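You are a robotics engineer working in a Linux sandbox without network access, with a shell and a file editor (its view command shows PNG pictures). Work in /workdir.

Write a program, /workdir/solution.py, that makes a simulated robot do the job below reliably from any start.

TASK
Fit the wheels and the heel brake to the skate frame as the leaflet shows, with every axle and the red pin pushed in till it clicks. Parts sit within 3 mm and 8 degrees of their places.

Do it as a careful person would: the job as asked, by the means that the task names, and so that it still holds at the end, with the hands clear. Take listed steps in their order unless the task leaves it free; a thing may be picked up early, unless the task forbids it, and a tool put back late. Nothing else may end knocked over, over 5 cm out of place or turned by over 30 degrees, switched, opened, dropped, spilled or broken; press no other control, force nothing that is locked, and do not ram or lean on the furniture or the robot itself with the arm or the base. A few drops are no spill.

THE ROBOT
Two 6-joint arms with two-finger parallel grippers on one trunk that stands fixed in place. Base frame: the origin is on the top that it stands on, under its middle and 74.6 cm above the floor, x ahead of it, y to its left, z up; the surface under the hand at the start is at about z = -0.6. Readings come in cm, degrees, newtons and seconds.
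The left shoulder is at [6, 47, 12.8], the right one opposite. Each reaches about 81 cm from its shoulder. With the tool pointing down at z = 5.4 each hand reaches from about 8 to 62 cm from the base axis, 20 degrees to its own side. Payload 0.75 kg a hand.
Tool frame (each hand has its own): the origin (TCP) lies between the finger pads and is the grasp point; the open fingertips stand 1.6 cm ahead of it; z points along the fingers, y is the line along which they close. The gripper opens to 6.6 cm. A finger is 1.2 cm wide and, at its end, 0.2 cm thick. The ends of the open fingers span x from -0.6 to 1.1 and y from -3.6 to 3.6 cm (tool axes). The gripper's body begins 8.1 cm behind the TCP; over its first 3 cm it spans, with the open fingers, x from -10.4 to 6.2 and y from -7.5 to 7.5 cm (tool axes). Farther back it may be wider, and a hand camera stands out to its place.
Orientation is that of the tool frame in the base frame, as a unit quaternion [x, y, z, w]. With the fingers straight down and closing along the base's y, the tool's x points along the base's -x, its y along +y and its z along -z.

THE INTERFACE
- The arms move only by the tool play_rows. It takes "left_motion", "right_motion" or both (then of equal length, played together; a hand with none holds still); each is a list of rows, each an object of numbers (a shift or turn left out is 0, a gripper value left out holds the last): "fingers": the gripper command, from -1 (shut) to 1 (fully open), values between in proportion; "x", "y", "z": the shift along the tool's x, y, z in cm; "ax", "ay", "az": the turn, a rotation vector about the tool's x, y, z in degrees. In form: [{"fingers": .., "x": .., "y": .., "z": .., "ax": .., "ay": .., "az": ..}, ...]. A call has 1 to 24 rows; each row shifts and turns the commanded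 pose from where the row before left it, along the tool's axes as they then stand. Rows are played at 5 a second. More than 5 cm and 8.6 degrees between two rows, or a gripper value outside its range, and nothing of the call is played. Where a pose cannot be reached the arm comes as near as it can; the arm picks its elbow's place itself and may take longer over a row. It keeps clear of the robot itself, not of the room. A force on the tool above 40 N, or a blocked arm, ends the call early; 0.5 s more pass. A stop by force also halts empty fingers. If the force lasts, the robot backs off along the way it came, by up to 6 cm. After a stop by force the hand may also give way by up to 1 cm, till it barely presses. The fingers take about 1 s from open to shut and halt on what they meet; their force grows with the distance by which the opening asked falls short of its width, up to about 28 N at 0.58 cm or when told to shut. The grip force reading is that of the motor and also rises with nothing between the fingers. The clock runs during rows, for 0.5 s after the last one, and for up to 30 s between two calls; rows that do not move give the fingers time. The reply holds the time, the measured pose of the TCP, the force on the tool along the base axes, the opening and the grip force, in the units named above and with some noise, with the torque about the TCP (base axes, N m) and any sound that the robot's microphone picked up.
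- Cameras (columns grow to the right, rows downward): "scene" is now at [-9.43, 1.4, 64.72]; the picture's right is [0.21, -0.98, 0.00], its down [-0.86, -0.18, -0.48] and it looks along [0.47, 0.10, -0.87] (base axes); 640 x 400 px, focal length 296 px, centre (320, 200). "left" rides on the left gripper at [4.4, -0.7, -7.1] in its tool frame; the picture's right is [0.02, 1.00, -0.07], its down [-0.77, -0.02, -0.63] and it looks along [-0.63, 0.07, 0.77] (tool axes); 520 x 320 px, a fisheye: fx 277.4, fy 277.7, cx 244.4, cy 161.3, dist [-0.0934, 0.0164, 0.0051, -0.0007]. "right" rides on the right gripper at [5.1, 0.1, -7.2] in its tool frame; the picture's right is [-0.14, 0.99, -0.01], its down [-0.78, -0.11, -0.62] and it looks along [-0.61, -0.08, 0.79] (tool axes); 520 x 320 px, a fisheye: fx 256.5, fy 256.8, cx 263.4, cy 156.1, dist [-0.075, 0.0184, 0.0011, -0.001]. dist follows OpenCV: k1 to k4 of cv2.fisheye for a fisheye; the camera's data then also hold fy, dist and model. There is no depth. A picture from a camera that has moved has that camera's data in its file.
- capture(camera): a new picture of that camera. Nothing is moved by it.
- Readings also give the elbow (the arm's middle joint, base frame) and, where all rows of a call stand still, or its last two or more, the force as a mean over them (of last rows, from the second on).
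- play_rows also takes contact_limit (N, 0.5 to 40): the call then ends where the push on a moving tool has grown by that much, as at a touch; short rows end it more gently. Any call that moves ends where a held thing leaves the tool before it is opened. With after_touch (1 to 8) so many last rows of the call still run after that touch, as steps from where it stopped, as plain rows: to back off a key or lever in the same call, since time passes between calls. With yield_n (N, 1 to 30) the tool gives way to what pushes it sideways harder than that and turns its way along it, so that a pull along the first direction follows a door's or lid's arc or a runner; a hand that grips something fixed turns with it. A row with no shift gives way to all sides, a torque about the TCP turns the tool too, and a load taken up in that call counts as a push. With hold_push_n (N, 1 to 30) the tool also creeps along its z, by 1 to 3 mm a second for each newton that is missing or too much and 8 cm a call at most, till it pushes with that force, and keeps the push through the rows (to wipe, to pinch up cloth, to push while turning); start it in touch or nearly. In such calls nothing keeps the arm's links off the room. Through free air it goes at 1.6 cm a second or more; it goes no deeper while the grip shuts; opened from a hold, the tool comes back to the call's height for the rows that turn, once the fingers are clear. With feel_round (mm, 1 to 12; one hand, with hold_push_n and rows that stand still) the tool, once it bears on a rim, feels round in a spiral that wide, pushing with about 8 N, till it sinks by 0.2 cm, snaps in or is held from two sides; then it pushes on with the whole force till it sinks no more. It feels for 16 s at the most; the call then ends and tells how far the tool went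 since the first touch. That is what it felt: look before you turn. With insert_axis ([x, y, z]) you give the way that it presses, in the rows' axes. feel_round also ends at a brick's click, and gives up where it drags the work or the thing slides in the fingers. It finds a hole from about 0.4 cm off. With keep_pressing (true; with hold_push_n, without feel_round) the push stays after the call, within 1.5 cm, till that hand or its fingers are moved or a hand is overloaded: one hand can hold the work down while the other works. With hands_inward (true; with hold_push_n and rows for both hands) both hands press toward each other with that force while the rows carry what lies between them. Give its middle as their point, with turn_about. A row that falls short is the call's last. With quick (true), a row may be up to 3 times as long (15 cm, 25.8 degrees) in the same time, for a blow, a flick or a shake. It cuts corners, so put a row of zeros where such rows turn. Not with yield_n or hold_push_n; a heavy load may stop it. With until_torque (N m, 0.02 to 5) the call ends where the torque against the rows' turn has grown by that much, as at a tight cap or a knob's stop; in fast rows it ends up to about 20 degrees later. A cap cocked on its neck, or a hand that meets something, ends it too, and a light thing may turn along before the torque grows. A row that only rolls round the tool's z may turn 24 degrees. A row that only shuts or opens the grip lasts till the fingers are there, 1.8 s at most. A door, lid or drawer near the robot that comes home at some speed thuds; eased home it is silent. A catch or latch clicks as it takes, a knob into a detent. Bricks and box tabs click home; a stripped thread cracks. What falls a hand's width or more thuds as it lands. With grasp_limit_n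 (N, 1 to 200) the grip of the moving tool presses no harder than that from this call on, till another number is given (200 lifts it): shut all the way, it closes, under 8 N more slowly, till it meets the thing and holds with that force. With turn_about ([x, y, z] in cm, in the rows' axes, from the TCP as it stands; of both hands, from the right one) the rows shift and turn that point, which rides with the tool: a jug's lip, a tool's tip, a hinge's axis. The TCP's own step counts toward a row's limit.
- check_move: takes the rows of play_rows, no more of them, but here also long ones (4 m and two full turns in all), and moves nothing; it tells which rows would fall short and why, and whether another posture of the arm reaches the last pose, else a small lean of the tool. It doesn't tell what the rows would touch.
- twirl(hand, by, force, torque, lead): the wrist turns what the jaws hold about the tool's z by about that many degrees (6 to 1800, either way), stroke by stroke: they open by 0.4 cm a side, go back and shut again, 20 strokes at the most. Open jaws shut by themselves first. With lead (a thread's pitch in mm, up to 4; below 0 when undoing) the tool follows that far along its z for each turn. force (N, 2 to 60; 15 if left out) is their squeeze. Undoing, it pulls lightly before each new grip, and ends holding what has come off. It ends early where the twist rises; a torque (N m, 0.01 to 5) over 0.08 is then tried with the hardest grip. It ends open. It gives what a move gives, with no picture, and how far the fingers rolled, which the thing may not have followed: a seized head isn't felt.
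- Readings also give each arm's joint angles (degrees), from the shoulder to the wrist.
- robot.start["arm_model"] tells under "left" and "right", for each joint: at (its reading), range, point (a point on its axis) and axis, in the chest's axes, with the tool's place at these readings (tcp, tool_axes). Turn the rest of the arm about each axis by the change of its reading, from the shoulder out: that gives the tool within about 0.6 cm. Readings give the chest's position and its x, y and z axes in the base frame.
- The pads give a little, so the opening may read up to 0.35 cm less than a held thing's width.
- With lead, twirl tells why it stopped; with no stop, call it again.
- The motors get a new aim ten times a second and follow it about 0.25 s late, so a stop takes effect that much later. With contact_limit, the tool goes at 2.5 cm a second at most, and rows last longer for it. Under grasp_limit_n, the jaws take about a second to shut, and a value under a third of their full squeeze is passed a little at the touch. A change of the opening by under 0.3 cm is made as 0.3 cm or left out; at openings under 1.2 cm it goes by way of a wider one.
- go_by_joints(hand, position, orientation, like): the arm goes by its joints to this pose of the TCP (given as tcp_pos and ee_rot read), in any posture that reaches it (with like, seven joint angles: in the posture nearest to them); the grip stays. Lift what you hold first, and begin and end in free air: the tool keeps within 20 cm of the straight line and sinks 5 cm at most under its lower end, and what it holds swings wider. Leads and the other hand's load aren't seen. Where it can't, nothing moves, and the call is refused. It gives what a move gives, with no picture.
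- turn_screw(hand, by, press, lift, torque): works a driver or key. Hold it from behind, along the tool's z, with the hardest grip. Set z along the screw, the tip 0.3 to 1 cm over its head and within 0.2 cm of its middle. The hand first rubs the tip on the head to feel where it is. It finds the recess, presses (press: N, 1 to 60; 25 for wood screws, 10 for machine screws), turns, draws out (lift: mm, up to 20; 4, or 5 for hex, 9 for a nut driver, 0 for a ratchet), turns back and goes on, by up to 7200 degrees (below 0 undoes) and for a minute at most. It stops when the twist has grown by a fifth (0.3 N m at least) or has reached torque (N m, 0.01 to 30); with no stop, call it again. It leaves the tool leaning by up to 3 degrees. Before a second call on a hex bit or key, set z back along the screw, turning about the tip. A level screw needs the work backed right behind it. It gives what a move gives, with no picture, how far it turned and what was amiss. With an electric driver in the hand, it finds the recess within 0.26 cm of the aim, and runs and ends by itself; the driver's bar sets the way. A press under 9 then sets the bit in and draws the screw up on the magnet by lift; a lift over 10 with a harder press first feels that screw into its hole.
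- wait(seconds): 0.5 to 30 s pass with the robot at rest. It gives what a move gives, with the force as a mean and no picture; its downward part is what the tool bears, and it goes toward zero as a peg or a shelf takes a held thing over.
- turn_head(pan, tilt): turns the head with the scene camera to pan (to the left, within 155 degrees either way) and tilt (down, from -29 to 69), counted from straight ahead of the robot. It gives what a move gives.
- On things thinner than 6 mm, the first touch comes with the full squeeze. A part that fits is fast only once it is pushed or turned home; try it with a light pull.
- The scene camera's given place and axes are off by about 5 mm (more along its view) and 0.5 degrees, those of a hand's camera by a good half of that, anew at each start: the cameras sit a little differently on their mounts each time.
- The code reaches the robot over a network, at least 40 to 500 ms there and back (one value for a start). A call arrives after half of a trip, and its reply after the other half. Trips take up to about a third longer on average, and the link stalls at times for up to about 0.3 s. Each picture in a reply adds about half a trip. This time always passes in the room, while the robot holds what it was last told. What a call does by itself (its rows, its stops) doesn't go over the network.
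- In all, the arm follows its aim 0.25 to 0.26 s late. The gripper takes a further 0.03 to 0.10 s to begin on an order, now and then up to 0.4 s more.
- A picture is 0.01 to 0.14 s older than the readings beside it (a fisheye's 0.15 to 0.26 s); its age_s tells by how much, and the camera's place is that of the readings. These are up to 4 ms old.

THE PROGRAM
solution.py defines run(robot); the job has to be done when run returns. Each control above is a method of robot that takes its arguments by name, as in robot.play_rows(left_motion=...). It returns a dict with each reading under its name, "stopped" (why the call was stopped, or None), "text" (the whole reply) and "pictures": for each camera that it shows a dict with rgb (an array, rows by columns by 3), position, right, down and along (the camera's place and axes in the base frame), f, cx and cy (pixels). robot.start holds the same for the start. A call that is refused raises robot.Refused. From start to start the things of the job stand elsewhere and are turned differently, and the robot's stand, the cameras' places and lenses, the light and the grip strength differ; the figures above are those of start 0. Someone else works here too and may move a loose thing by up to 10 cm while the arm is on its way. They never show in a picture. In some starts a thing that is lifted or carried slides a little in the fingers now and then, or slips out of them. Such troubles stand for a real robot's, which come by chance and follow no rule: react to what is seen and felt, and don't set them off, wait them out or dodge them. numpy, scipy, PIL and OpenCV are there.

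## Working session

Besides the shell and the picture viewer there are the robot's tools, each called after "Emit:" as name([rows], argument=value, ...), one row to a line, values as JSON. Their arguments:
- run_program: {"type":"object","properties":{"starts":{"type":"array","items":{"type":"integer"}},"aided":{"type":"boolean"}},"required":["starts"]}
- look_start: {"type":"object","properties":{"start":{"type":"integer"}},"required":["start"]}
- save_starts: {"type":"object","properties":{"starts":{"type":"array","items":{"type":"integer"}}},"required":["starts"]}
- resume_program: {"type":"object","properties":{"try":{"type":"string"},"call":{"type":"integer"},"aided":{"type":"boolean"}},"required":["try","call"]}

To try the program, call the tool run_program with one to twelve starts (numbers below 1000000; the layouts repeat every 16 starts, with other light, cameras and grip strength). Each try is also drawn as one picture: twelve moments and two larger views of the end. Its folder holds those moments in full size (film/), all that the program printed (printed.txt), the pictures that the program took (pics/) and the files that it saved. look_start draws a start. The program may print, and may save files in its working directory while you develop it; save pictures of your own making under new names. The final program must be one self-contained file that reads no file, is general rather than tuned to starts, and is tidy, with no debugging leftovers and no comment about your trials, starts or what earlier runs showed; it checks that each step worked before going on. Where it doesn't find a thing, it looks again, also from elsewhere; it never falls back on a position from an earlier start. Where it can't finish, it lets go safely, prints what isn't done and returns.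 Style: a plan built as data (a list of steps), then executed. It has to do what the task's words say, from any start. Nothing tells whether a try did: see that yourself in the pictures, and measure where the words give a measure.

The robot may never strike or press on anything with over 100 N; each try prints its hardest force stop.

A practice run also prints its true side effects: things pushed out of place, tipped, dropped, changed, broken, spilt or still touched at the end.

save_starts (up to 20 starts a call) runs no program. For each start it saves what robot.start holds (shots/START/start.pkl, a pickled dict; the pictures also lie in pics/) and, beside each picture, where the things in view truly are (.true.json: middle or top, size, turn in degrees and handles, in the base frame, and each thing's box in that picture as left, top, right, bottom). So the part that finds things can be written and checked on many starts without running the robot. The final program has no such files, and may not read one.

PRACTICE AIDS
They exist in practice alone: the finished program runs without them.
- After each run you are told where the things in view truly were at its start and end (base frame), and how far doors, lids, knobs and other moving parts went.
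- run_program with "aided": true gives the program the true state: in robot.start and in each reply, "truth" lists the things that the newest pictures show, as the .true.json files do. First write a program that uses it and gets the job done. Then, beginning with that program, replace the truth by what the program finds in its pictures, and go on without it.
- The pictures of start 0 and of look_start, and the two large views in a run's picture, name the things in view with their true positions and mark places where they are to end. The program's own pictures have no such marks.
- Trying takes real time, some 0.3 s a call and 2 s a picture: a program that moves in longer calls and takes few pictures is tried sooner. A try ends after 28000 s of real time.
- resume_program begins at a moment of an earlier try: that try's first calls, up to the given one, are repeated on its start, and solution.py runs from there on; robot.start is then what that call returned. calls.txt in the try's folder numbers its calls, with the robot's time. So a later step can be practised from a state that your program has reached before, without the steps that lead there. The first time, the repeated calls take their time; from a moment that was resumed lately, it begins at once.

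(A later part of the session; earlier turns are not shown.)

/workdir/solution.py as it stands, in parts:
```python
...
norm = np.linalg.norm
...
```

Emit:
run_program(starts=[456,457,458,459,460,461,462,463,464,465,466,467], aided=false)

```text
start 456: the program ran to its end; ended at 1109 s after 554 calls; force stops 0; side effects: none; picture: runs/054_start456/film.png
truly, at the start (base frame, cm): white wheel middle [41.4, 31.6, 3.2], turned 79.0 degrees; orange wheel middle [34.7, 32.7, 3.5], turned 79.0 degrees; orange wheel middle [43.0, 40.6, 3.5], turned 79.0 degrees; white wheel middle [36.4, 41.9, 3.2], turned 79.0 degrees; brake holder middle [35.3, -29.9, 0.9], turned -106.0 degrees; brake pad middle [55.0, -27.1, 1.0], turned -101.0 degrees; gold axle middle [10.6, -15.2, 1.1], turned -78.0 degrees; gold axle middle [11.5, -19.1, 1.1], turned -78.0 degrees; gold axle middle [12.4, -23.0, 1.1], turned -78.0 degrees; black axle middle [13.6, -26.8, 1.1], turned -78.0 degrees; red pin middle [14.4, -30.7, 1.0], turned -78.0 degrees; axle rest middle [12.1, -23.0, 0.1], turned -78.0 degrees; skate leaflet middle [61.0, 3.2, 12.3], turned -104.0 degrees; wheel rack middle [38.9, 36.8, 0.4], turned -101.0 degrees
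truly, at the end (base frame, cm): white wheel middle [32.2, -8.2, 5.6], turned 87.0 degrees; orange wheel middle [32.7, -0.4, 5.6], turned 87.0 degrees; orange wheel middle [33.1, 7.4, 5.7], turned -93.0 degrees; white wheel middle [33.5, 15.2, 5.6], turned -93.0 degrees; brake holder middle [32.0, -12.0, 5.5], turned -92.0 degrees; brake pad middle [32.0, -14.7, 7.1], turned -92.0 degrees; gold axle middle [32.8, 15.2, 5.7], turned -93.0 degrees; gold axle middle [32.3, 7.5, 5.7], turned -93.0 degrees; gold axle middle [31.9, -0.3, 5.7], turned -93.0 degrees; black axle middle [31.5, -8.1, 5.7], turned -93.0 degrees; red pin middle [31.2, -14.7, 6.3], turned -92.0 degrees; wheel rack middle [38.3, 36.9, 0.4], turned -100.0 degrees; axle rest middle [12.2, -23.5, 0.1], turned -78.0 degrees
Done: white wheel into place 4
Done: orange wheel into place 3
Done: orange wheel into place 2
Done: white wheel into place 1
Done: gold axle through wheel 1
Done: gold axle through wheel 2
Done: gold axle through wheel 3
Done: brake holder onto the heel
Done: black axle through the holder and wheel 4
Done: brake pad into the holder
Done: red pin through the holder and the pad

start 457: the program ran to its end; ended at 1008 s after 500 calls; force stops 0; side effects: none; picture: runs/054_start457/film.png
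truly, at the start (base frame, cm): white wheel middle [35.8, 23.8, 3.8], turned 89.0 degrees; orange wheel middle [29.0, 23.8, 4.0], turned 89.0 degrees; orange wheel middle [36.0, 33.1, 4.0], turned -91.0 degrees; white wheel middle [29.2, 33.1, 3.8], turned 89.0 degrees; brake holder middle [55.7, -23.1, 1.4], turned -37.0 degrees; brake pad middle [55.2, -37.4, 1.5], turned -89.0 degrees; gold axle middle [19.0, -23.0, 1.6], turned -49.0 degrees; gold axle middle [21.6, -26.0, 1.6], turned -49.0 degrees; gold axle middle [24.2, -29.1, 1.6], turned -49.0 degrees; black axle middle [27.1, -31.9, 1.6], turned -49.0 degrees; red pin middle [29.7, -34.9, 1.5], turned -49.0 degrees; axle rest middle [24.0, -29.2, 0.6], turned -49.0 degrees; wheel rack middle [32.5, 28.5, 0.9], turned -91.0 degrees; skate leaflet middle [61.9, 7.4, 12.8], turned -77.0 degrees
truly, at the end (base frame, cm): white wheel middle [38.8, -14.6, 6.2], turned -83.0 degrees; orange wheel middle [37.8, -6.9, 6.2], turned 97.0 degrees; orange wheel middle [36.9, 0.9, 6.2], turned -83.0 degrees; white wheel middle [36.0, 8.6, 6.2], turned 97.0 degrees; brake holder middle [39.2, -18.4, 6.0], turned -83.0 degrees; brake pad middle [39.6, -21.1, 7.7], turned -82.0 degrees; gold axle middle [35.2, 8.5, 6.2], turned -83.0 degrees; gold axle middle [36.2, 0.8, 6.2], turned -83.0 degrees; gold axle middle [37.1, -7.0, 6.2], turned -83.0 degrees; black axle middle [38.0, -14.7, 6.2], turned -83.0 degrees; red pin middle [38.9, -21.2, 6.9], turned -82.0 degrees; axle rest middle [24.2, -29.6, 0.6], turned -49.0 degrees; wheel rack middle [31.9, 28.5, 0.9], turned -92.0 degrees
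white wheel into place 4: stopped in row 7 (left hand): the held thing left the tool; the commanded pose is now the measured one; trying again
Done: white wheel into place 4
Done: orange wheel into place 3
Done: orange wheel into place 2
Done: white wheel into place 1
Done: gold axle through wheel 1
Done: gold axle through wheel 2
Done: gold axle through wheel 3
Done: brake holder onto the heel
Done: black axle through the holder and wheel 4
Done: brake pad into the holder
Done: red pin through the holder and the pad

start 458: the program ran to its end; ended at 946 s after 507 calls; force stops 0; side effects: none; picture: runs/054_start458/film.png
truly, at the start (base frame, cm): white wheel middle [32.9, 31.2, 3.4], turned 115.0 degrees; orange wheel middle [26.8, 28.3, 3.6], turned 115.0 degrees; orange wheel middle [29.1, 39.5, 3.6], turned 115.0 degrees; white wheel middle [22.9, 36.8, 3.4], turned 115.0 degrees; brake holder middle [39.0, -24.6, 1.0], turned -60.0 degrees; brake pad middle [52.1, -29.2, 1.1], turned -92.0 degrees; gold axle middle [23.5, -22.6, 1.2], turned -85.0 degrees; gold axle middle [23.8, -26.5, 1.2], turned -85.0 degrees; gold axle middle [24.2, -30.5, 1.2], turned -85.0 degrees; black axle middle [24.8, -34.5, 1.2], turned -85.0 degrees; red pin middle [25.2, -38.5, 1.1], turned -85.0 degrees; axle rest middle [23.9, -30.6, 0.2], turned -85.0 degrees; skate leaflet middle [62.9, 3.1, 12.4], turned -65.0 degrees; wheel rack middle [27.9, 34.0, 0.5], turned -65.0 degrees
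truly, at the end (base frame, cm): white wheel middle [29.0, 12.6, 5.8], turned 101.0 degrees; orange wheel middle [31.9, -2.8, 5.8], turned 100.0 degrees; orange wheel middle [30.4, 4.9, 5.8], turned 101.0 degrees; white wheel middle [33.3, -10.4, 5.8], turned 100.0 degrees; brake holder middle [34.0, -14.2, 5.6], turned -79.0 degrees; brake pad middle [34.5, -16.9, 7.3], turned -79.0 degrees; gold axle middle [28.3, 12.5, 5.8], turned -79.0 degrees; gold axle middle [29.7, 4.8, 5.8], turned -79.0 degrees; gold axle middle [31.1, -2.9, 5.8], turned -79.0 degrees; black axle middle [32.5, -10.6, 5.8], turned -79.0 degrees; red pin middle [33.8, -17.0, 6.5], turned -79.0 degrees; axle rest middle [23.8, -30.9, 0.2], turned -86.0 degrees; wheel rack middle [27.7, 33.9, 0.5], turned -66.0 degrees
Done: white wheel into place 4
Done: orange wheel into place 3
Done: orange wheel into place 2
Done: white wheel into place 1
Done: gold axle through wheel 1
Done: gold axle through wheel 2
Done: gold axle through wheel 3
Done: brake holder onto the heel
Done: black axle through the holder and wheel 4
brake pad into the holder: the brake pad is not where it was; trying again
Done: brake pad into the holder
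Done: red pin through the holder and the pad

start 459: the program ran to its end; ended at 1030 s after 511 calls; force stops 0; side effects: none; picture: runs/054_start459/film.png
truly, at the start (base frame, cm): white wheel middle [27.4, 44.0, 3.2], turned 101.0 degrees; orange wheel middle [20.7, 42.6, 3.4], turned 101.0 degrees; orange wheel middle [25.6, 53.0, 3.4], turned 101.0 degrees; white wheel middle [18.9, 51.7, 3.2], turned 101.0 degrees; brake holder middle [37.8, -21.2, 0.9], turned -113.0 degrees; brake pad middle [61.2, -12.5, 0.9], turned -109.0 degrees; gold axle middle [16.3, -3.0, 1.0], turned -47.0 degrees; gold axle middle [19.0, -5.9, 1.0], turned -47.0 degrees; gold axle middle [21.7, -8.9, 1.0], turned -47.0 degrees; black axle middle [24.7, -11.5, 1.0], turned -47.0 degrees; red pin middle [27.5, -14.4, 0.9], turned -47.0 degrees; axle rest middle [21.6, -9.0, 0.1], turned -47.0 degrees; skate leaflet middle [52.1, 12.9, 12.3], turned -91.0 degrees; wheel rack middle [23.1, 47.9, 0.3], turned -79.0 degrees
truly, at the end (base frame, cm): white wheel middle [33.8, 4.3, 5.6], turned 95.0 degrees; orange wheel middle [33.2, 12.0, 5.6], turned 94.0 degrees; orange wheel middle [32.7, 19.8, 5.6], turned -86.0 degrees; white wheel middle [32.1, 27.6, 5.6], turned -86.0 degrees; brake holder middle [34.1, 0.4, 5.4], turned -85.0 degrees; brake pad middle [34.3, -2.3, 7.1], turned -85.0 degrees; gold axle middle [31.3, 27.5, 5.6], turned -86.0 degrees; gold axle middle [31.9, 19.8, 5.6], turned -86.0 degrees; gold axle middle [32.5, 12.0, 5.6], turned -86.0 degrees; black axle middle [33.1, 4.2, 5.6], turned -86.0 degrees; red pin middle [33.6, -2.4, 6.3], turned -85.0 degrees; wheel rack middle [24.6, 48.3, 0.3], turned -76.0 degrees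; axle rest middle [21.6, -9.1, 0.1], turned -47.0 degrees
Done: white wheel into place 4
Done: orange wheel into place 3
orange wheel into place 2: stopped in row 5 (left hand): the held thing left the tool; the commanded pose is now the measured one; trying again
Done: orange wheel into place 2
Done: white wheel into place 1
Done: gold axle through wheel 1
Done: gold axle through wheel 2
Done: gold axle through wheel 3
Done: brake holder onto the heel
Done: black axle through the holder and wheel 4
Done: brake pad into the holder
Done: red pin through the holder and the pad

start 460: the program ran to its end; ended at 936 s after 548 calls; force stops 0; side effects: none; picture: runs/054_start460/film.png
truly, at the start (base frame, cm): white wheel middle [31.1, 27.8, 3.4], turned -46.0 degrees; orange wheel middle [26.3, 23.0, 3.6], turned -46.0 degrees; orange wheel middle [24.7, 34.3, 3.6], turned -46.0 degrees; white wheel middle [19.8, 29.6, 3.4], turned -46.0 degrees; brake holder middle [33.0, -30.6, 1.1], turned -108.0 degrees; brake pad middle [47.3, -25.2, 1.1], turned -43.0 degrees; gold axle middle [17.4, -25.7, 1.2], turned -73.0 degrees; gold axle middle [18.6, -29.5, 1.2], turned -73.0 degrees; gold axle middle [19.8, -33.3, 1.2], turned -73.0 degrees; black axle middle [21.3, -37.0, 1.2], turned -73.0 degrees; red pin middle [22.5, -40.9, 1.1], turned -73.0 degrees; axle rest middle [19.6, -33.4, 0.3], turned -73.0 degrees; wheel rack middle [25.6, 28.5, 0.5], turned -46.0 degrees; skate leaflet middle [62.1, -2.5, 12.5], turned -88.0 degrees
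truly, at the end (base frame, cm): white wheel middle [34.5, 9.8, 5.8], turned -82.0 degrees; orange wheel middle [36.7, -5.6, 5.8], turned -82.0 degrees; orange wheel middle [35.6, 2.1, 5.8], turned -82.0 degrees; white wheel middle [37.8, -13.3, 5.8], turned -82.0 degrees; brake holder middle [38.3, -17.2, 5.7], turned -81.0 degrees; brake pad middle [38.7, -19.8, 7.3], turned -81.0 degrees; gold axle middle [33.7, 9.7, 5.8], turned -82.0 degrees; gold axle middle [34.8, 2.0, 5.8], turned -82.0 degrees; gold axle middle [35.9, -5.7, 5.8], turned -82.0 degrees; black axle middle [37.0, -13.4, 5.8], turned -82.0 degrees; red pin middle [37.9, -20.0, 6.5], turned -81.0 degrees; axle rest middle [19.6, -33.8, 0.3], turned -73.0 degrees; wheel rack middle [25.4, 28.7, 0.5], turned -45.0 degrees
white wheel into place 4: stopped in row 6 (left hand): the held thing left the tool; the commanded pose is now the measured one; trying again
Done: white wheel into place 4
Done: orange wheel into place 3
Done: orange wheel into place 2
Done: white wheel into place 1
Done: gold axle through wheel 1
Done: gold axle through wheel 2
Done: gold axle through wheel 3
Done: brake holder onto the heel
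Done: black axle through the holder and wheel 4
Done: brake pad into the holder
Done: red pin through the holder and the pad

start 461: the program ran to its end; ended at 879 s after 514 calls; force stops 0; side effects: none; picture: runs/054_start461/film.png
truly, at the start (base frame, cm): white wheel middle [29.6, 25.3, 3.2], turned 71.0 degrees; orange wheel middle [23.1, 27.4, 3.4], turned 71.0 degrees; orange wheel middle [32.6, 33.9, 3.4], turned 71.0 degrees; white wheel middle [26.2, 36.2, 3.2], turned 71.0 degrees; brake holder middle [39.5, -20.9, 0.9], turned -90.0 degrees; brake pad middle [46.8, -27.6, 0.9], turned -104.0 degrees; gold axle middle [22.0, -10.3, 1.0], turned -69.0 degrees; gold axle middle [23.4, -14.0, 1.0], turned -69.0 degrees; gold axle middle [26.6, -21.4, 1.0], turned -69.0 degrees; black axle middle [24.8, -17.8, 1.0], turned -69.0 degrees; red pin middle [28.0, -25.1, 0.9], turned -69.0 degrees; axle rest middle [24.6, -17.9, 0.1], turned -69.0 degrees; skate leaflet middle [55.1, -0.9, 12.3], turned -95.0 degrees; wheel rack middle [27.9, 30.8, 0.3], turned -109.0 degrees
truly, at the end (base frame, cm): white wheel middle [35.9, -2.3, 5.6], turned 86.0 degrees; orange wheel middle [36.5, 5.5, 5.6], turned 86.0 degrees; orange wheel middle [37.1, 13.3, 5.6], turned 86.0 degrees; white wheel middle [37.7, 21.1, 5.6], turned 86.0 degrees; brake holder middle [35.6, -6.1, 5.5], turned -94.0 degrees; brake pad middle [35.5, -8.9, 7.1], turned -94.0 degrees; gold axle middle [37.0, 21.1, 5.6], turned -94.0 degrees; gold axle middle [36.4, 13.3, 5.6], turned -94.0 degrees; gold axle middle [35.8, 5.6, 5.6], turned -94.0 degrees; black axle middle [35.2, -2.2, 5.6], turned -94.0 degrees; red pin middle [34.8, -8.8, 6.3], turned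 -93.0 degrees; wheel rack middle [27.7, 30.8, 0.3], turned -109.0 degrees; axle rest middle [24.7, -18.5, 0.1], turned -70.0 degrees
Done: white wheel into place 4
Done: orange wheel into place 3
Done: orange wheel into place 2
Done: white wheel into place 1
Done: gold axle through wheel 1
Done: gold axle through wheel 2
Done: gold axle through wheel 3
Done: brake holder onto the heel
Done: black axle through the holder and wheel 4
Done: brake pad into the holder
Done: red pin through the holder and the pad

start 462: the program ran to its end; ended at 919 s after 515 calls; force stops 0; side effects: none; picture: runs/054_start462/film.png
truly, at the start (base frame, cm): white wheel middle [42.4, 39.9, 4.1], turned 120.0 degrees; orange wheel middle [36.5, 36.4, 4.3], turned 120.0 degrees; orange wheel middle [37.7, 47.9, 4.3], turned -59.0 degrees; white wheel middle [31.9, 44.4, 4.1], turned 120.0 degrees; brake holder middle [32.5, -15.5, 1.8], turned -105.0 degrees; brake pad middle [25.8, -26.9, 1.8], turned -134.0 degrees; gold axle middle [10.2, -14.4, 1.9], turned -112.0 degrees; gold axle middle [8.7, -18.1, 1.9], turned -112.0 degrees; gold axle middle [7.2, -21.9, 1.9], turned -112.0 degrees; black axle middle [6.0, -25.7, 1.9], turned -112.0 degrees; red pin middle [4.5, -29.4, 1.8], turned -112.0 degrees; skate leaflet middle [57.3, -10.5, 13.2], turned -88.0 degrees; wheel rack middle [37.1, 42.2, 1.2], turned -60.0 degrees; axle rest middle [7.0, -21.8, 1.0], turned -112.0 degrees
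truly, at the end (base frame, cm): white wheel middle [27.1, -3.1, 6.5], turned 80.0 degrees; orange wheel middle [28.4, 4.5, 6.5], turned 81.0 degrees; orange wheel middle [29.7, 12.2, 6.5], turned -99.0 degrees; white wheel middle [31.1, 19.9, 6.5], turned 80.0 degrees; brake holder middle [26.4, -6.9, 6.4], turned -99.0 degrees; brake pad middle [26.0, -9.6, 8.0], turned -99.0 degrees; gold axle middle [30.3, 20.0, 6.5], turned -100.0 degrees; gold axle middle [29.0, 12.3, 6.5], turned -100.0 degrees; gold axle middle [27.7, 4.7, 6.5], turned -100.0 degrees; black axle middle [26.3, -3.0, 6.5], turned -100.0 degrees; red pin middle [25.3, -9.5, 7.2], turned -99.0 degrees; wheel rack middle [36.3, 41.8, 1.2], turned -59.0 degrees; axle rest middle [6.9, -21.9, 1.0], turned -112.0 degrees
Done: white wheel into place 4
Done: orange wheel into place 3
Done: orange wheel into place 2
Done: white wheel into place 1
Done: gold axle through wheel 1
Done: gold axle through wheel 2
Done: gold axle through wheel 3
Done: brake holder onto the heel
Done: black axle through the holder and wheel 4
Done: brake pad into the holder
Done: red pin through the holder and the pad

start 463: the program ran to its end; ended at 979 s after 554 calls; force stops 0; side effects: none; picture: runs/054_start463/film.png
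truly, at the start (base frame, cm): white wheel middle [51.2, 27.7, 3.5], turned 74.0 degrees; orange wheel middle [44.6, 29.5, 3.8], turned 74.0 degrees; orange wheel middle [53.7, 36.5, 3.8], turned 74.0 degrees; white wheel middle [47.2, 38.4, 3.5], turned 74.0 degrees; brake holder middle [26.9, -16.9, 1.2], turned -123.0 degrees; brake pad middle [35.4, -29.5, 1.3], turned -54.0 degrees; gold axle middle [5.0, -10.4, 1.4], turned -62.0 degrees; gold axle middle [11.0, -20.9, 1.4], turned -62.0 degrees; gold axle middle [8.8, -17.5, 1.4], turned -62.0 degrees; black axle middle [6.9, -14.0, 1.4], turned -63.0 degrees; red pin middle [12.9, -24.4, 1.3], turned -62.0 degrees; axle rest middle [8.6, -17.6, 0.4], turned -62.0 degrees; wheel rack middle [49.2, 33.1, 0.7], turned -106.0 degrees; skate leaflet middle [64.2, -2.7, 12.6], turned -103.0 degrees
truly, at the end (base frame, cm): white wheel middle [31.8, 0.8, 6.0], turned 80.0 degrees; orange wheel middle [33.2, 8.4, 6.0], turned 80.0 degrees; orange wheel middle [34.6, 16.1, 6.0], turned -100.0 degrees; white wheel middle [36.0, 23.8, 6.0], turned -100.0 degrees; brake holder middle [31.0, -3.1, 5.8], turned -100.0 degrees; brake pad middle [30.5, -5.8, 7.5], turned -100.0 degrees; gold axle middle [32.4, 8.6, 6.0], turned -101.0 degrees; gold axle middle [35.3, 23.9, 6.0], turned -101.0 degrees; gold axle middle [33.9, 16.2, 6.0], turned -101.0 degrees; black axle middle [31.0, 0.9, 6.0], turned -101.0 degrees; red pin middle [29.9, -5.6, 6.7], turned -100.0 degrees; wheel rack middle [48.9, 33.1, 0.7], turned -106.0 degrees; axle rest middle [8.9, -18.4, 0.4], turned -63.0 degrees
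Done: white wheel into place 4
Done: orange wheel into place 3
Done: orange wheel into place 2
Done: white wheel into place 1
Done: gold axle through wheel 1
Done: gold axle through wheel 2
Done: gold axle through wheel 3
Done: brake holder onto the heel
Done: black axle through the holder and wheel 4
Done: brake pad into the holder
Done: red pin through the holder and the pad

start 464: the program ran to its end; ended at 960 s after 507 calls; force stops 0; side effects: none; picture: runs/054_start464/film.png
truly, at the start (base frame, cm): white wheel middle [38.5, 29.1, 3.6], turned 81.0 degrees; orange wheel middle [31.8, 30.2, 3.8], turned 81.0 degrees; orange wheel middle [40.0, 38.3, 3.8], turned -100.0 degrees; white wheel middle [33.3, 39.3, 3.6], turned 81.0 degrees; brake holder middle [31.6, -16.8, 1.2], turned -91.0 degrees; brake pad middle [42.0, -26.9, 1.3], turned -109.0 degrees; gold axle middle [22.4, -7.1, 1.4], turned -90.0 degrees; gold axle middle [22.4, -11.1, 1.4], turned -90.0 degrees; gold axle middle [22.4, -15.1, 1.4], turned -90.0 degrees; black axle middle [22.8, -19.1, 1.4], turned -90.0 degrees; red pin middle [22.8, -23.1, 1.3], turned -90.0 degrees; axle rest middle [22.2, -15.1, 0.4], turned -90.0 degrees; wheel rack middle [35.9, 34.3, 0.7], turned -99.0 degrees; skate leaflet middle [61.5, 5.3, 12.7], turned -75.0 degrees
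truly, at the end (base frame, cm): white wheel middle [29.5, -2.0, 6.0], turned 99.0 degrees; orange wheel middle [28.2, 5.6, 6.0], turned 99.0 degrees; orange wheel middle [26.9, 13.4, 6.0], turned -81.0 degrees; white wheel middle [25.7, 21.0, 6.0], turned 99.0 degrees; brake holder middle [30.1, -5.8, 5.8], turned -80.0 degrees; brake pad middle [30.6, -8.5, 7.5], turned -80.0 degrees; gold axle middle [24.9, 20.9, 6.0], turned -81.0 degrees; gold axle middle [26.2, 13.2, 6.0], turned -81.0 degrees; gold axle middle [27.5, 5.5, 6.0], turned -81.0 degrees; black axle middle [28.7, -2.2, 6.0], turned -81.0 degrees; red pin middle [29.9, -8.6, 6.7], turned -80.0 degrees; wheel rack middle [35.6, 34.5, 0.7], turned -98.0 degrees; axle rest middle [22.1, -15.7, 0.4], turned -90.0 degrees
Done: white wheel into place 4
Done: orange wheel into place 3
Done: orange wheel into place 2
Done: white wheel into place 1
Done: gold axle through wheel 1
Done: gold axle through wheel 2
Done: gold axle through wheel 3
Done: brake holder onto the heel
Done: black axle through the holder and wheel 4
brake pad into the holder: the brake pad is not where it was; trying again
Done: brake pad into the holder
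Done: red pin through the holder and the pad

start 465: the program ran to its end; ended at 976 s after 534 calls; force stops 0; side effects: none; picture: runs/054_start465/film.png
truly, at the start (base frame, cm): white wheel middle [34.8, 31.4, 3.3], turned 58.0 degrees; orange wheel middle [29.0, 35.0, 3.6], turned 58.0 degrees; orange wheel middle [39.7, 39.2, 3.6], turned -122.0 degrees; white wheel middle [33.9, 42.8, 3.3], turned 58.0 degrees; brake holder middle [36.0, -21.9, 1.0], turned -100.0 degrees; brake pad middle [47.1, -17.1, 1.1], turned -69.0 degrees; gold axle middle [24.4, -21.0, 1.2], turned -118.0 degrees; gold axle middle [22.5, -24.6, 1.2], turned -118.0 degrees; gold axle middle [20.6, -28.1, 1.2], turned -118.0 degrees; black axle middle [19.0, -31.8, 1.2], turned -118.0 degrees; red pin middle [17.2, -35.3, 1.1], turned -118.0 degrees; axle rest middle [20.4, -28.0, 0.2], turned -118.0 degrees; skate leaflet middle [60.2, 7.9, 12.4], turned -81.0 degrees; wheel rack middle [34.4, 37.1, 0.5], turned -122.0 degrees
truly, at the end (base frame, cm): white wheel middle [37.7, 19.7, 5.8], turned -99.0 degrees; orange wheel middle [36.5, 12.0, 5.8], turned -99.0 degrees; orange wheel middle [35.4, 4.3, 5.8], turned 82.0 degrees; white wheel middle [34.2, -3.4, 5.8], turned -99.0 degrees; brake holder middle [33.6, -7.2, 5.6], turned -98.0 degrees; brake pad middle [33.2, -9.9, 7.3], turned -98.0 degrees; gold axle middle [37.0, 19.8, 5.8], turned -99.0 degrees; gold axle middle [35.8, 12.1, 5.8], turned -99.0 degrees; gold axle middle [34.6, 4.4, 5.8], turned -99.0 degrees; black axle middle [33.4, -3.3, 5.8], turned -99.0 degrees; red pin middle [32.5, -9.8, 6.4], turned -97.0 degrees; wheel rack middle [34.1, 37.3, 0.5], turned -123.0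 degrees; axle rest middle [20.3, -28.2, 0.2], turned -118.0 degrees
Done: white wheel into place 4
Done: orange wheel into place 3
Done: orange wheel into place 2
Done: white wheel into place 1
Done: gold axle through wheel 1
Done: gold axle through wheel 2
Done: gold axle through wheel 3
Done: brake holder onto the heel
Done: black axle through the holder and wheel 4
brake pad into the holder: the brake pad is not where it was; trying again
Done: brake pad into the holder
Done: red pin through the holder and the pad

start 466: the program ran to its end; ended at 1196 s after 580 calls; force stops 0; side effects: none; picture: runs/054_start466/film.png
truly, at the start (base frame, cm): white wheel middle [47.8, 18.5, 3.7], turned 58.0 degrees; orange wheel middle [42.2, 22.2, 3.9], turned -122.0 degrees; orange wheel middle [52.7, 26.2, 3.9], turned 58.0 degrees; white wheel middle [47.0, 29.9, 3.7], turned 58.0 degrees; brake holder middle [29.2, -24.9, 1.4], turned -138.0 degrees; brake pad middle [27.5, -36.7, 1.4], turned -106.0 degrees; gold axle middle [12.6, -7.9, 1.5], turned -108.0 degrees; gold axle middle [11.4, -11.7, 1.5], turned -108.0 degrees; gold axle middle [10.1, -15.5, 1.5], turned -108.0 degrees; black axle middle [9.2, -19.4, 1.5], turned -108.0 degrees; red pin middle [8.0, -23.2, 1.4], turned -108.0 degrees; skate leaflet middle [51.8, -11.7, 12.8], turned -114.0 degrees; wheel rack middle [47.4, 24.2, 0.8], turned -122.0 degrees; axle rest middle [9.9, -15.4, 0.6], turned -108.0 degrees
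truly, at the end (base frame, cm): white wheel middle [34.1, 13.5, 6.1], turned 77.0 degrees; orange wheel middle [32.4, 5.9, 6.1], turned -103.0 degrees; orange wheel middle [30.6, -1.7, 6.1], turned -103.0 degrees; white wheel middle [28.9, -9.3, 6.1], turned -103.0 degrees; brake holder middle [28.0, -13.0, 6.0], turned -102.0 degrees; brake pad middle [27.4, -15.7, 7.6], turned -102.0 degrees; gold axle middle [33.4, 13.7, 6.1], turned -103.0 degrees; gold axle middle [31.6, 6.1, 6.1], turned -103.0 degrees; gold axle middle [29.9, -1.5, 6.1], turned -103.0 degrees; black axle middle [28.2, -9.1, 6.1], turned -103.0 degrees; red pin middle [26.8, -15.5, 6.8], turned -102.0 degrees; wheel rack middle [47.1, 24.4, 0.8], turned -123.0 degrees; axle rest middle [9.9, -15.7, 0.6], turned -108.0 degrees
Done: white wheel into place 4
Done: orange wheel into place 3
Done: orange wheel into place 2
white wheel into place 1: stopped in row 7 (left hand): the held thing left the tool; the commanded pose is now the measured one; trying again
Done: white wheel into place 1
Done: gold axle through wheel 1
Done: gold axle through wheel 2
Done: gold axle through wheel 3
Done: brake holder onto the heel
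Done: black axle through the holder and wheel 4
Done: brake pad into the holder
Done: red pin through the holder and the pad

start 467: the program ran to its end; ended at 978 s after 526 calls; force stops 0; side effects: none; picture: runs/054_start467/film.png
truly, at the start (base frame, cm): white wheel middle [26.7, 52.8, 4.2], turned 119.0 degrees; orange wheel middle [20.8, 49.5, 4.4], turned 119.0 degrees; orange wheel middle [22.3, 60.8, 4.4], turned 119.0 degrees; white wheel middle [16.3, 57.6, 4.2], turned 119.0 degrees; brake holder middle [35.8, -9.1, 1.8], turned -78.0 degrees; brake pad middle [46.9, -2.2, 1.9], turned -63.0 degrees; gold axle middle [19.8, -20.2, 2.0], turned -96.0 degrees; gold axle middle [20.6, -8.3, 2.0], turned -96.0 degrees; gold axle middle [19.9, -16.2, 2.0], turned -96.0 degrees; black axle middle [20.2, -12.2, 2.0], turned -96.0 degrees; red pin middle [19.4, -24.2, 1.9], turned -96.0 degrees; axle rest middle [19.6, -16.2, 1.0], turned -96.0 degrees; skate leaflet middle [44.1, 23.7, 13.3], turned -85.0 degrees; wheel rack middle [21.5, 55.2, 1.3], turned -61.0 degrees
truly, at the end (base frame, cm): white wheel middle [30.2, 9.9, 6.6], turned 102.0 degrees; orange wheel middle [27.0, 25.1, 6.6], turned 102.0 degrees; orange wheel middle [28.6, 17.5, 6.6], turned -78.0 degrees; white wheel middle [25.4, 32.8, 6.6], turned -78.0 degrees; brake holder middle [31.0, 6.1, 6.4], turned -78.0 degrees; brake pad middle [31.6, 3.5, 8.1], turned -78.0 degrees; gold axle middle [27.9, 17.3, 6.6], turned -78.0 degrees; gold axle middle [24.6, 32.6, 6.6], turned -78.0 degrees; gold axle middle [26.3, 25.0, 6.6], turned -78.0 degrees; black axle middle [29.5, 9.7, 6.6], turned -78.0 degrees; red pin middle [30.9, 3.4, 7.3], turned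 -78.0 degrees; wheel rack middle [21.4, 55.1, 1.3], turned -61.0 degrees; skate leaflet middle [44.1, 23.7, 13.3], turned -85.0 degrees; axle rest middle [19.6, -16.4, 1.0], turned -96.0 degrees
Done: white wheel into place 4
Done: orange wheel into place 3
Done: orange wheel into place 2
Done: white wheel into place 1
Done: gold axle through wheel 1
Done: gold axle through wheel 2
Done: gold axle through wheel 3
Done: brake holder onto the heel
Done: black axle through the holder and wheel 4
brake pad into the holder: the brake pad is not where it was; trying again
Done: brake pad into the holder
Done: red pin through the holder and the pad
```

```bash
cd /workdir && cp solution.py /tmp/solution_054.py && rm -rf /tmp/src_054 && cp -r src /tmp/src_054; ls runs/054_start466 | head; cat > /tmp/end054.py <<'E'
import numpy as np
# true end places as reported for run 054: wheels toe->heel, holder, pad, axles toe->heel, red pin
D={
456:([[33.5,15.2,5.6],[33.1,7.4,5.7],[32.7,-.4,5.6],[32.2,-8.2,5.6]],[32.0,-12.0,5.5],[32.0,-14.7,7.1],[[32.8,15.2,5.7],[32.3,7.5,5.7],[31.9,-.3,5.7],[31.5,-8.1,5.7]],[31.2,-14.7,6.3]),
457:([[36.0,8.6,6.2],[36.9,.9,6.2],[37.8,-6.9,6.2],[38.8,-14.6,6.2]],[39.2,-18.4,6.0],[39.6,-21.1,7.7],[[35.2,8.5,6.2],[36.2,.8,6.2],[37.1,-7.0,6.2],[38.0,-14.7,6.2]],[38.9,-21.2,6.9]),
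458:([[29.0,12.6,5.8],[30.4,4.9,5.8],[31.9,-2.8,5.8],[33.3,-10.4,5.8]],[34.0,-14.2,5.6],[34.5,-16.9,7.3],[[28.3,12.5,5.8],[29.7,4.8,5.8],[31.1,-2.9,5.8],[32.5,-10.6,5.8]],[33.8,-17.0,6.5]),
459:([[32.1,27.6,5.6],[32.7,19.8,5.6],[33.2,12.0,5.6],[33.8,4.3,5.6]],[34.1,.4,5.4],[34.3,-2.3,7.1],[[31.3,27.5,5.6],[31.9,19.8,5.6],[32.5,12.0,5.6],[33.1,4.2,5.6]],[33.6,-2.4,6.3]),
460:([[34.5,9.8,5.8],[35.6,2.1,5.8],[36.7,-5.6,5.8],[37.8,-13.3,5.8]],[38.3,-17.2,5.7],[38.7,-19.8,7.3],[[33.7,9.7,5.8],[34.8,2.0,5.8],[35.9,-5.7,5.8],[37.0,-13.4,5.8]],[37.9,-20.0,6.5]),
461:([[37.7,21.1,5.6],[37.1,13.3,5.6],[36.5,5.5,5.6],[35.9,-2.3,5.6]],[35.6,-6.1,5.5],[35.5,-8.9,7.1],[[37.0,21.1,5.6],[36.4,13.3,5.6],[35.8,5.6,5.6],[35.2,-2.2,5.6]],[34.8,-8.8,6.3]),
462:([[31.1,19.9,6.5],[29.7,12.2,6.5],[28.4,4.5,6.5],[27.1,-3.1,6.5]],[26.4,-6.9,6.4],[26.0,-9.6,8.0],[[30.3,20.0,6.5],[29.0,12.3,6.5],[27.7,4.7,6.5],[26.3,-3.0,6.5]],[25.3,-9.5,7.2]),
463:([[36.0,23.8,6.0],[34.6,16.1,6.0],[33.2,8.4,6.0],[31.8,.8,6.0]],[31.0,-3.1,5.8],[30.5,-5.8,7.5],[[35.3,23.9,6.0],[33.9,16.2,6.0],[32.4,8.6,6.0],[31.0,.9,6.0]],[29.9,-5.6,6.7]),
464:([[25.7,21.0,6.0],[26.9,13.4,6.0],[28.2,5.6,6.0],[29.5,-2.0,6.0]],[30.1,-5.8,5.8],[30.6,-8.5,7.5],[[24.9,20.9,6.0],[26.2,13.2,6.0],[27.5,5.5,6.0],[28.7,-2.2,6.0]],[29.9,-8.6,6.7]),
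465:([[37.7,19.7,5.8],[36.5,12.0,5.8],[35.4,4.3,5.8],[34.2,-3.4,5.8]],[33.6,-7.2,5.6],[33.2,-9.9,7.3],[[37.0,19.8,5.8],[35.8,12.1,5.8],[34.6,4.4,5.8],[33.4,-3.3,5.8]],[32.5,-9.8,6.4]),
466:([[34.1,13.5,6.1],[32.4,5.9,6.1],[30.6,-1.7,6.1],[28.9,-9.3,6.1]],[28.0,-13.0,6.0],[27.4,-15.7,7.6],[[33.4,13.7,6.1],[31.6,6.1,6.1],[29.9,-1.5,6.1],[28.2,-9.1,6.1]],[26.8,-15.5,6.8]),
467:([[25.4,32.8,6.6],[27.0,25.1,6.6],[28.6,17.5,6.6],[30.2,9.9,6.6]],[31.0,6.1,6.4],[31.6,3.5,8.1],[[24.6,32.6,6.6],[26.3,25.0,6.6],[27.9,17.3,6.6],[29.5,9.7,6.6]],[30.9,3.4,7.3])}
R={}
for s,(w,h,p,a,r) in D.items():
    w=np.array(w); y=w[0]-w[3]; y[2]=0; y/=np.linalg.norm(y); x=np.cross(y,[0,0,1]); M=np.array([x,y,[0,0,1]])
    R[s]=(np.vstack([w,h,p,a,r])-w.mean(0))@M.T
med=np.median(list(R.values()),axis=0); np.set_printoptions(precision=2,suppress=True); print(med)
for s in R: print(s,'largest deviation %.1f mm'%(10*np.linalg.norm(R[s]-med,axis=1).max()))
E
python3 /tmp/end054.py; grep -nE "open\(|imwrite|pickle|truth|TODO|debug|start[ _]?[0-9]" solution.py | head; grep -n "print(" solution.py; wc -l solution.py; cmp solution.py runs/054_start466/solution.py 2>&1
```

```text
calls.txt
film
film.png
pics
printed.txt
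solution.py
[[  0.    11.7    0.  ]
 [ -0.     3.89   0.  ]
 [ -0.    -3.92   0.  ]
 [  0.   -11.67   0.  ]
 [ -0.02 -15.53  -0.2 ]
 [  0.03 -18.26   1.5 ]
 [ -0.75  11.68   0.  ]
 [ -0.74   3.9    0.  ]
 [ -0.76  -3.88   0.  ]
 [ -0.78 -11.7    0.  ]
 [ -0.67 -18.26   0.7 ]]
456 largest deviation 1.1 mm
457 largest deviation 0.6 mm
458 largest deviation 0.9 mm
459 largest deviation 0.8 mm
460 largest deviation 1.9 mm
461 largest deviation 1.2 mm
462 largest deviation 1.0 mm
463 largest deviation 1.9 mm
464 largest deviation 0.7 mm
465 largest deviation 1.1 mm
466 largest deviation 1.1 mm
467 largest deviation 0.8 mm
1305:    def open(self):
1527:        arm.open()
2038:        arm.open()
2108:                print(f"{self.step}: {trouble}; trying again")
2121:            print("Done:", step)
2123:        print(f"Stopped: {trouble}. Not done:", "; ".join(str(step) for step in plan if step not in done))
2126 solution.py
```

View /workdir/runs/054_start466/film.png

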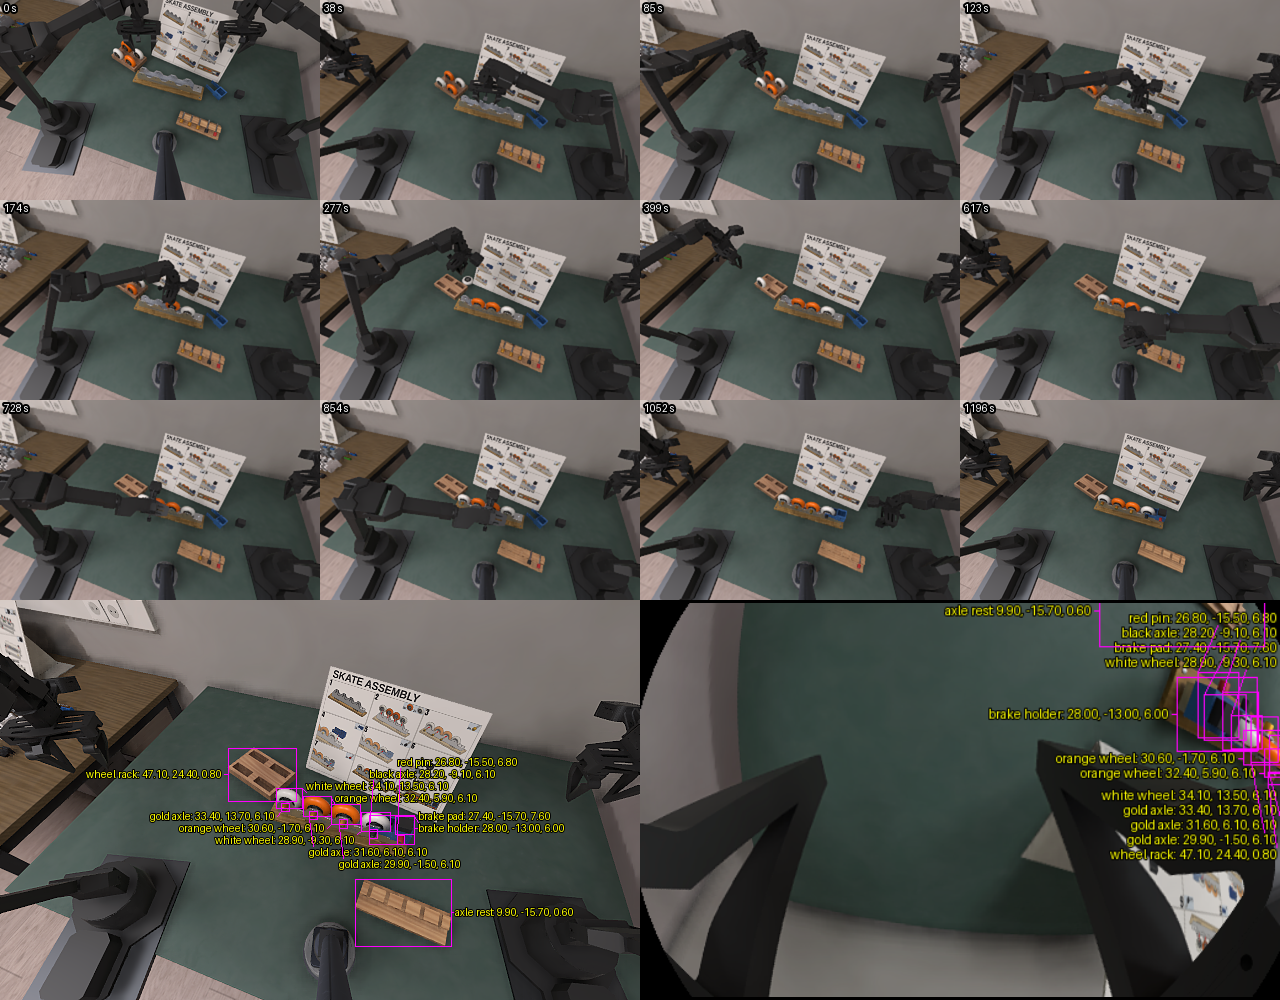

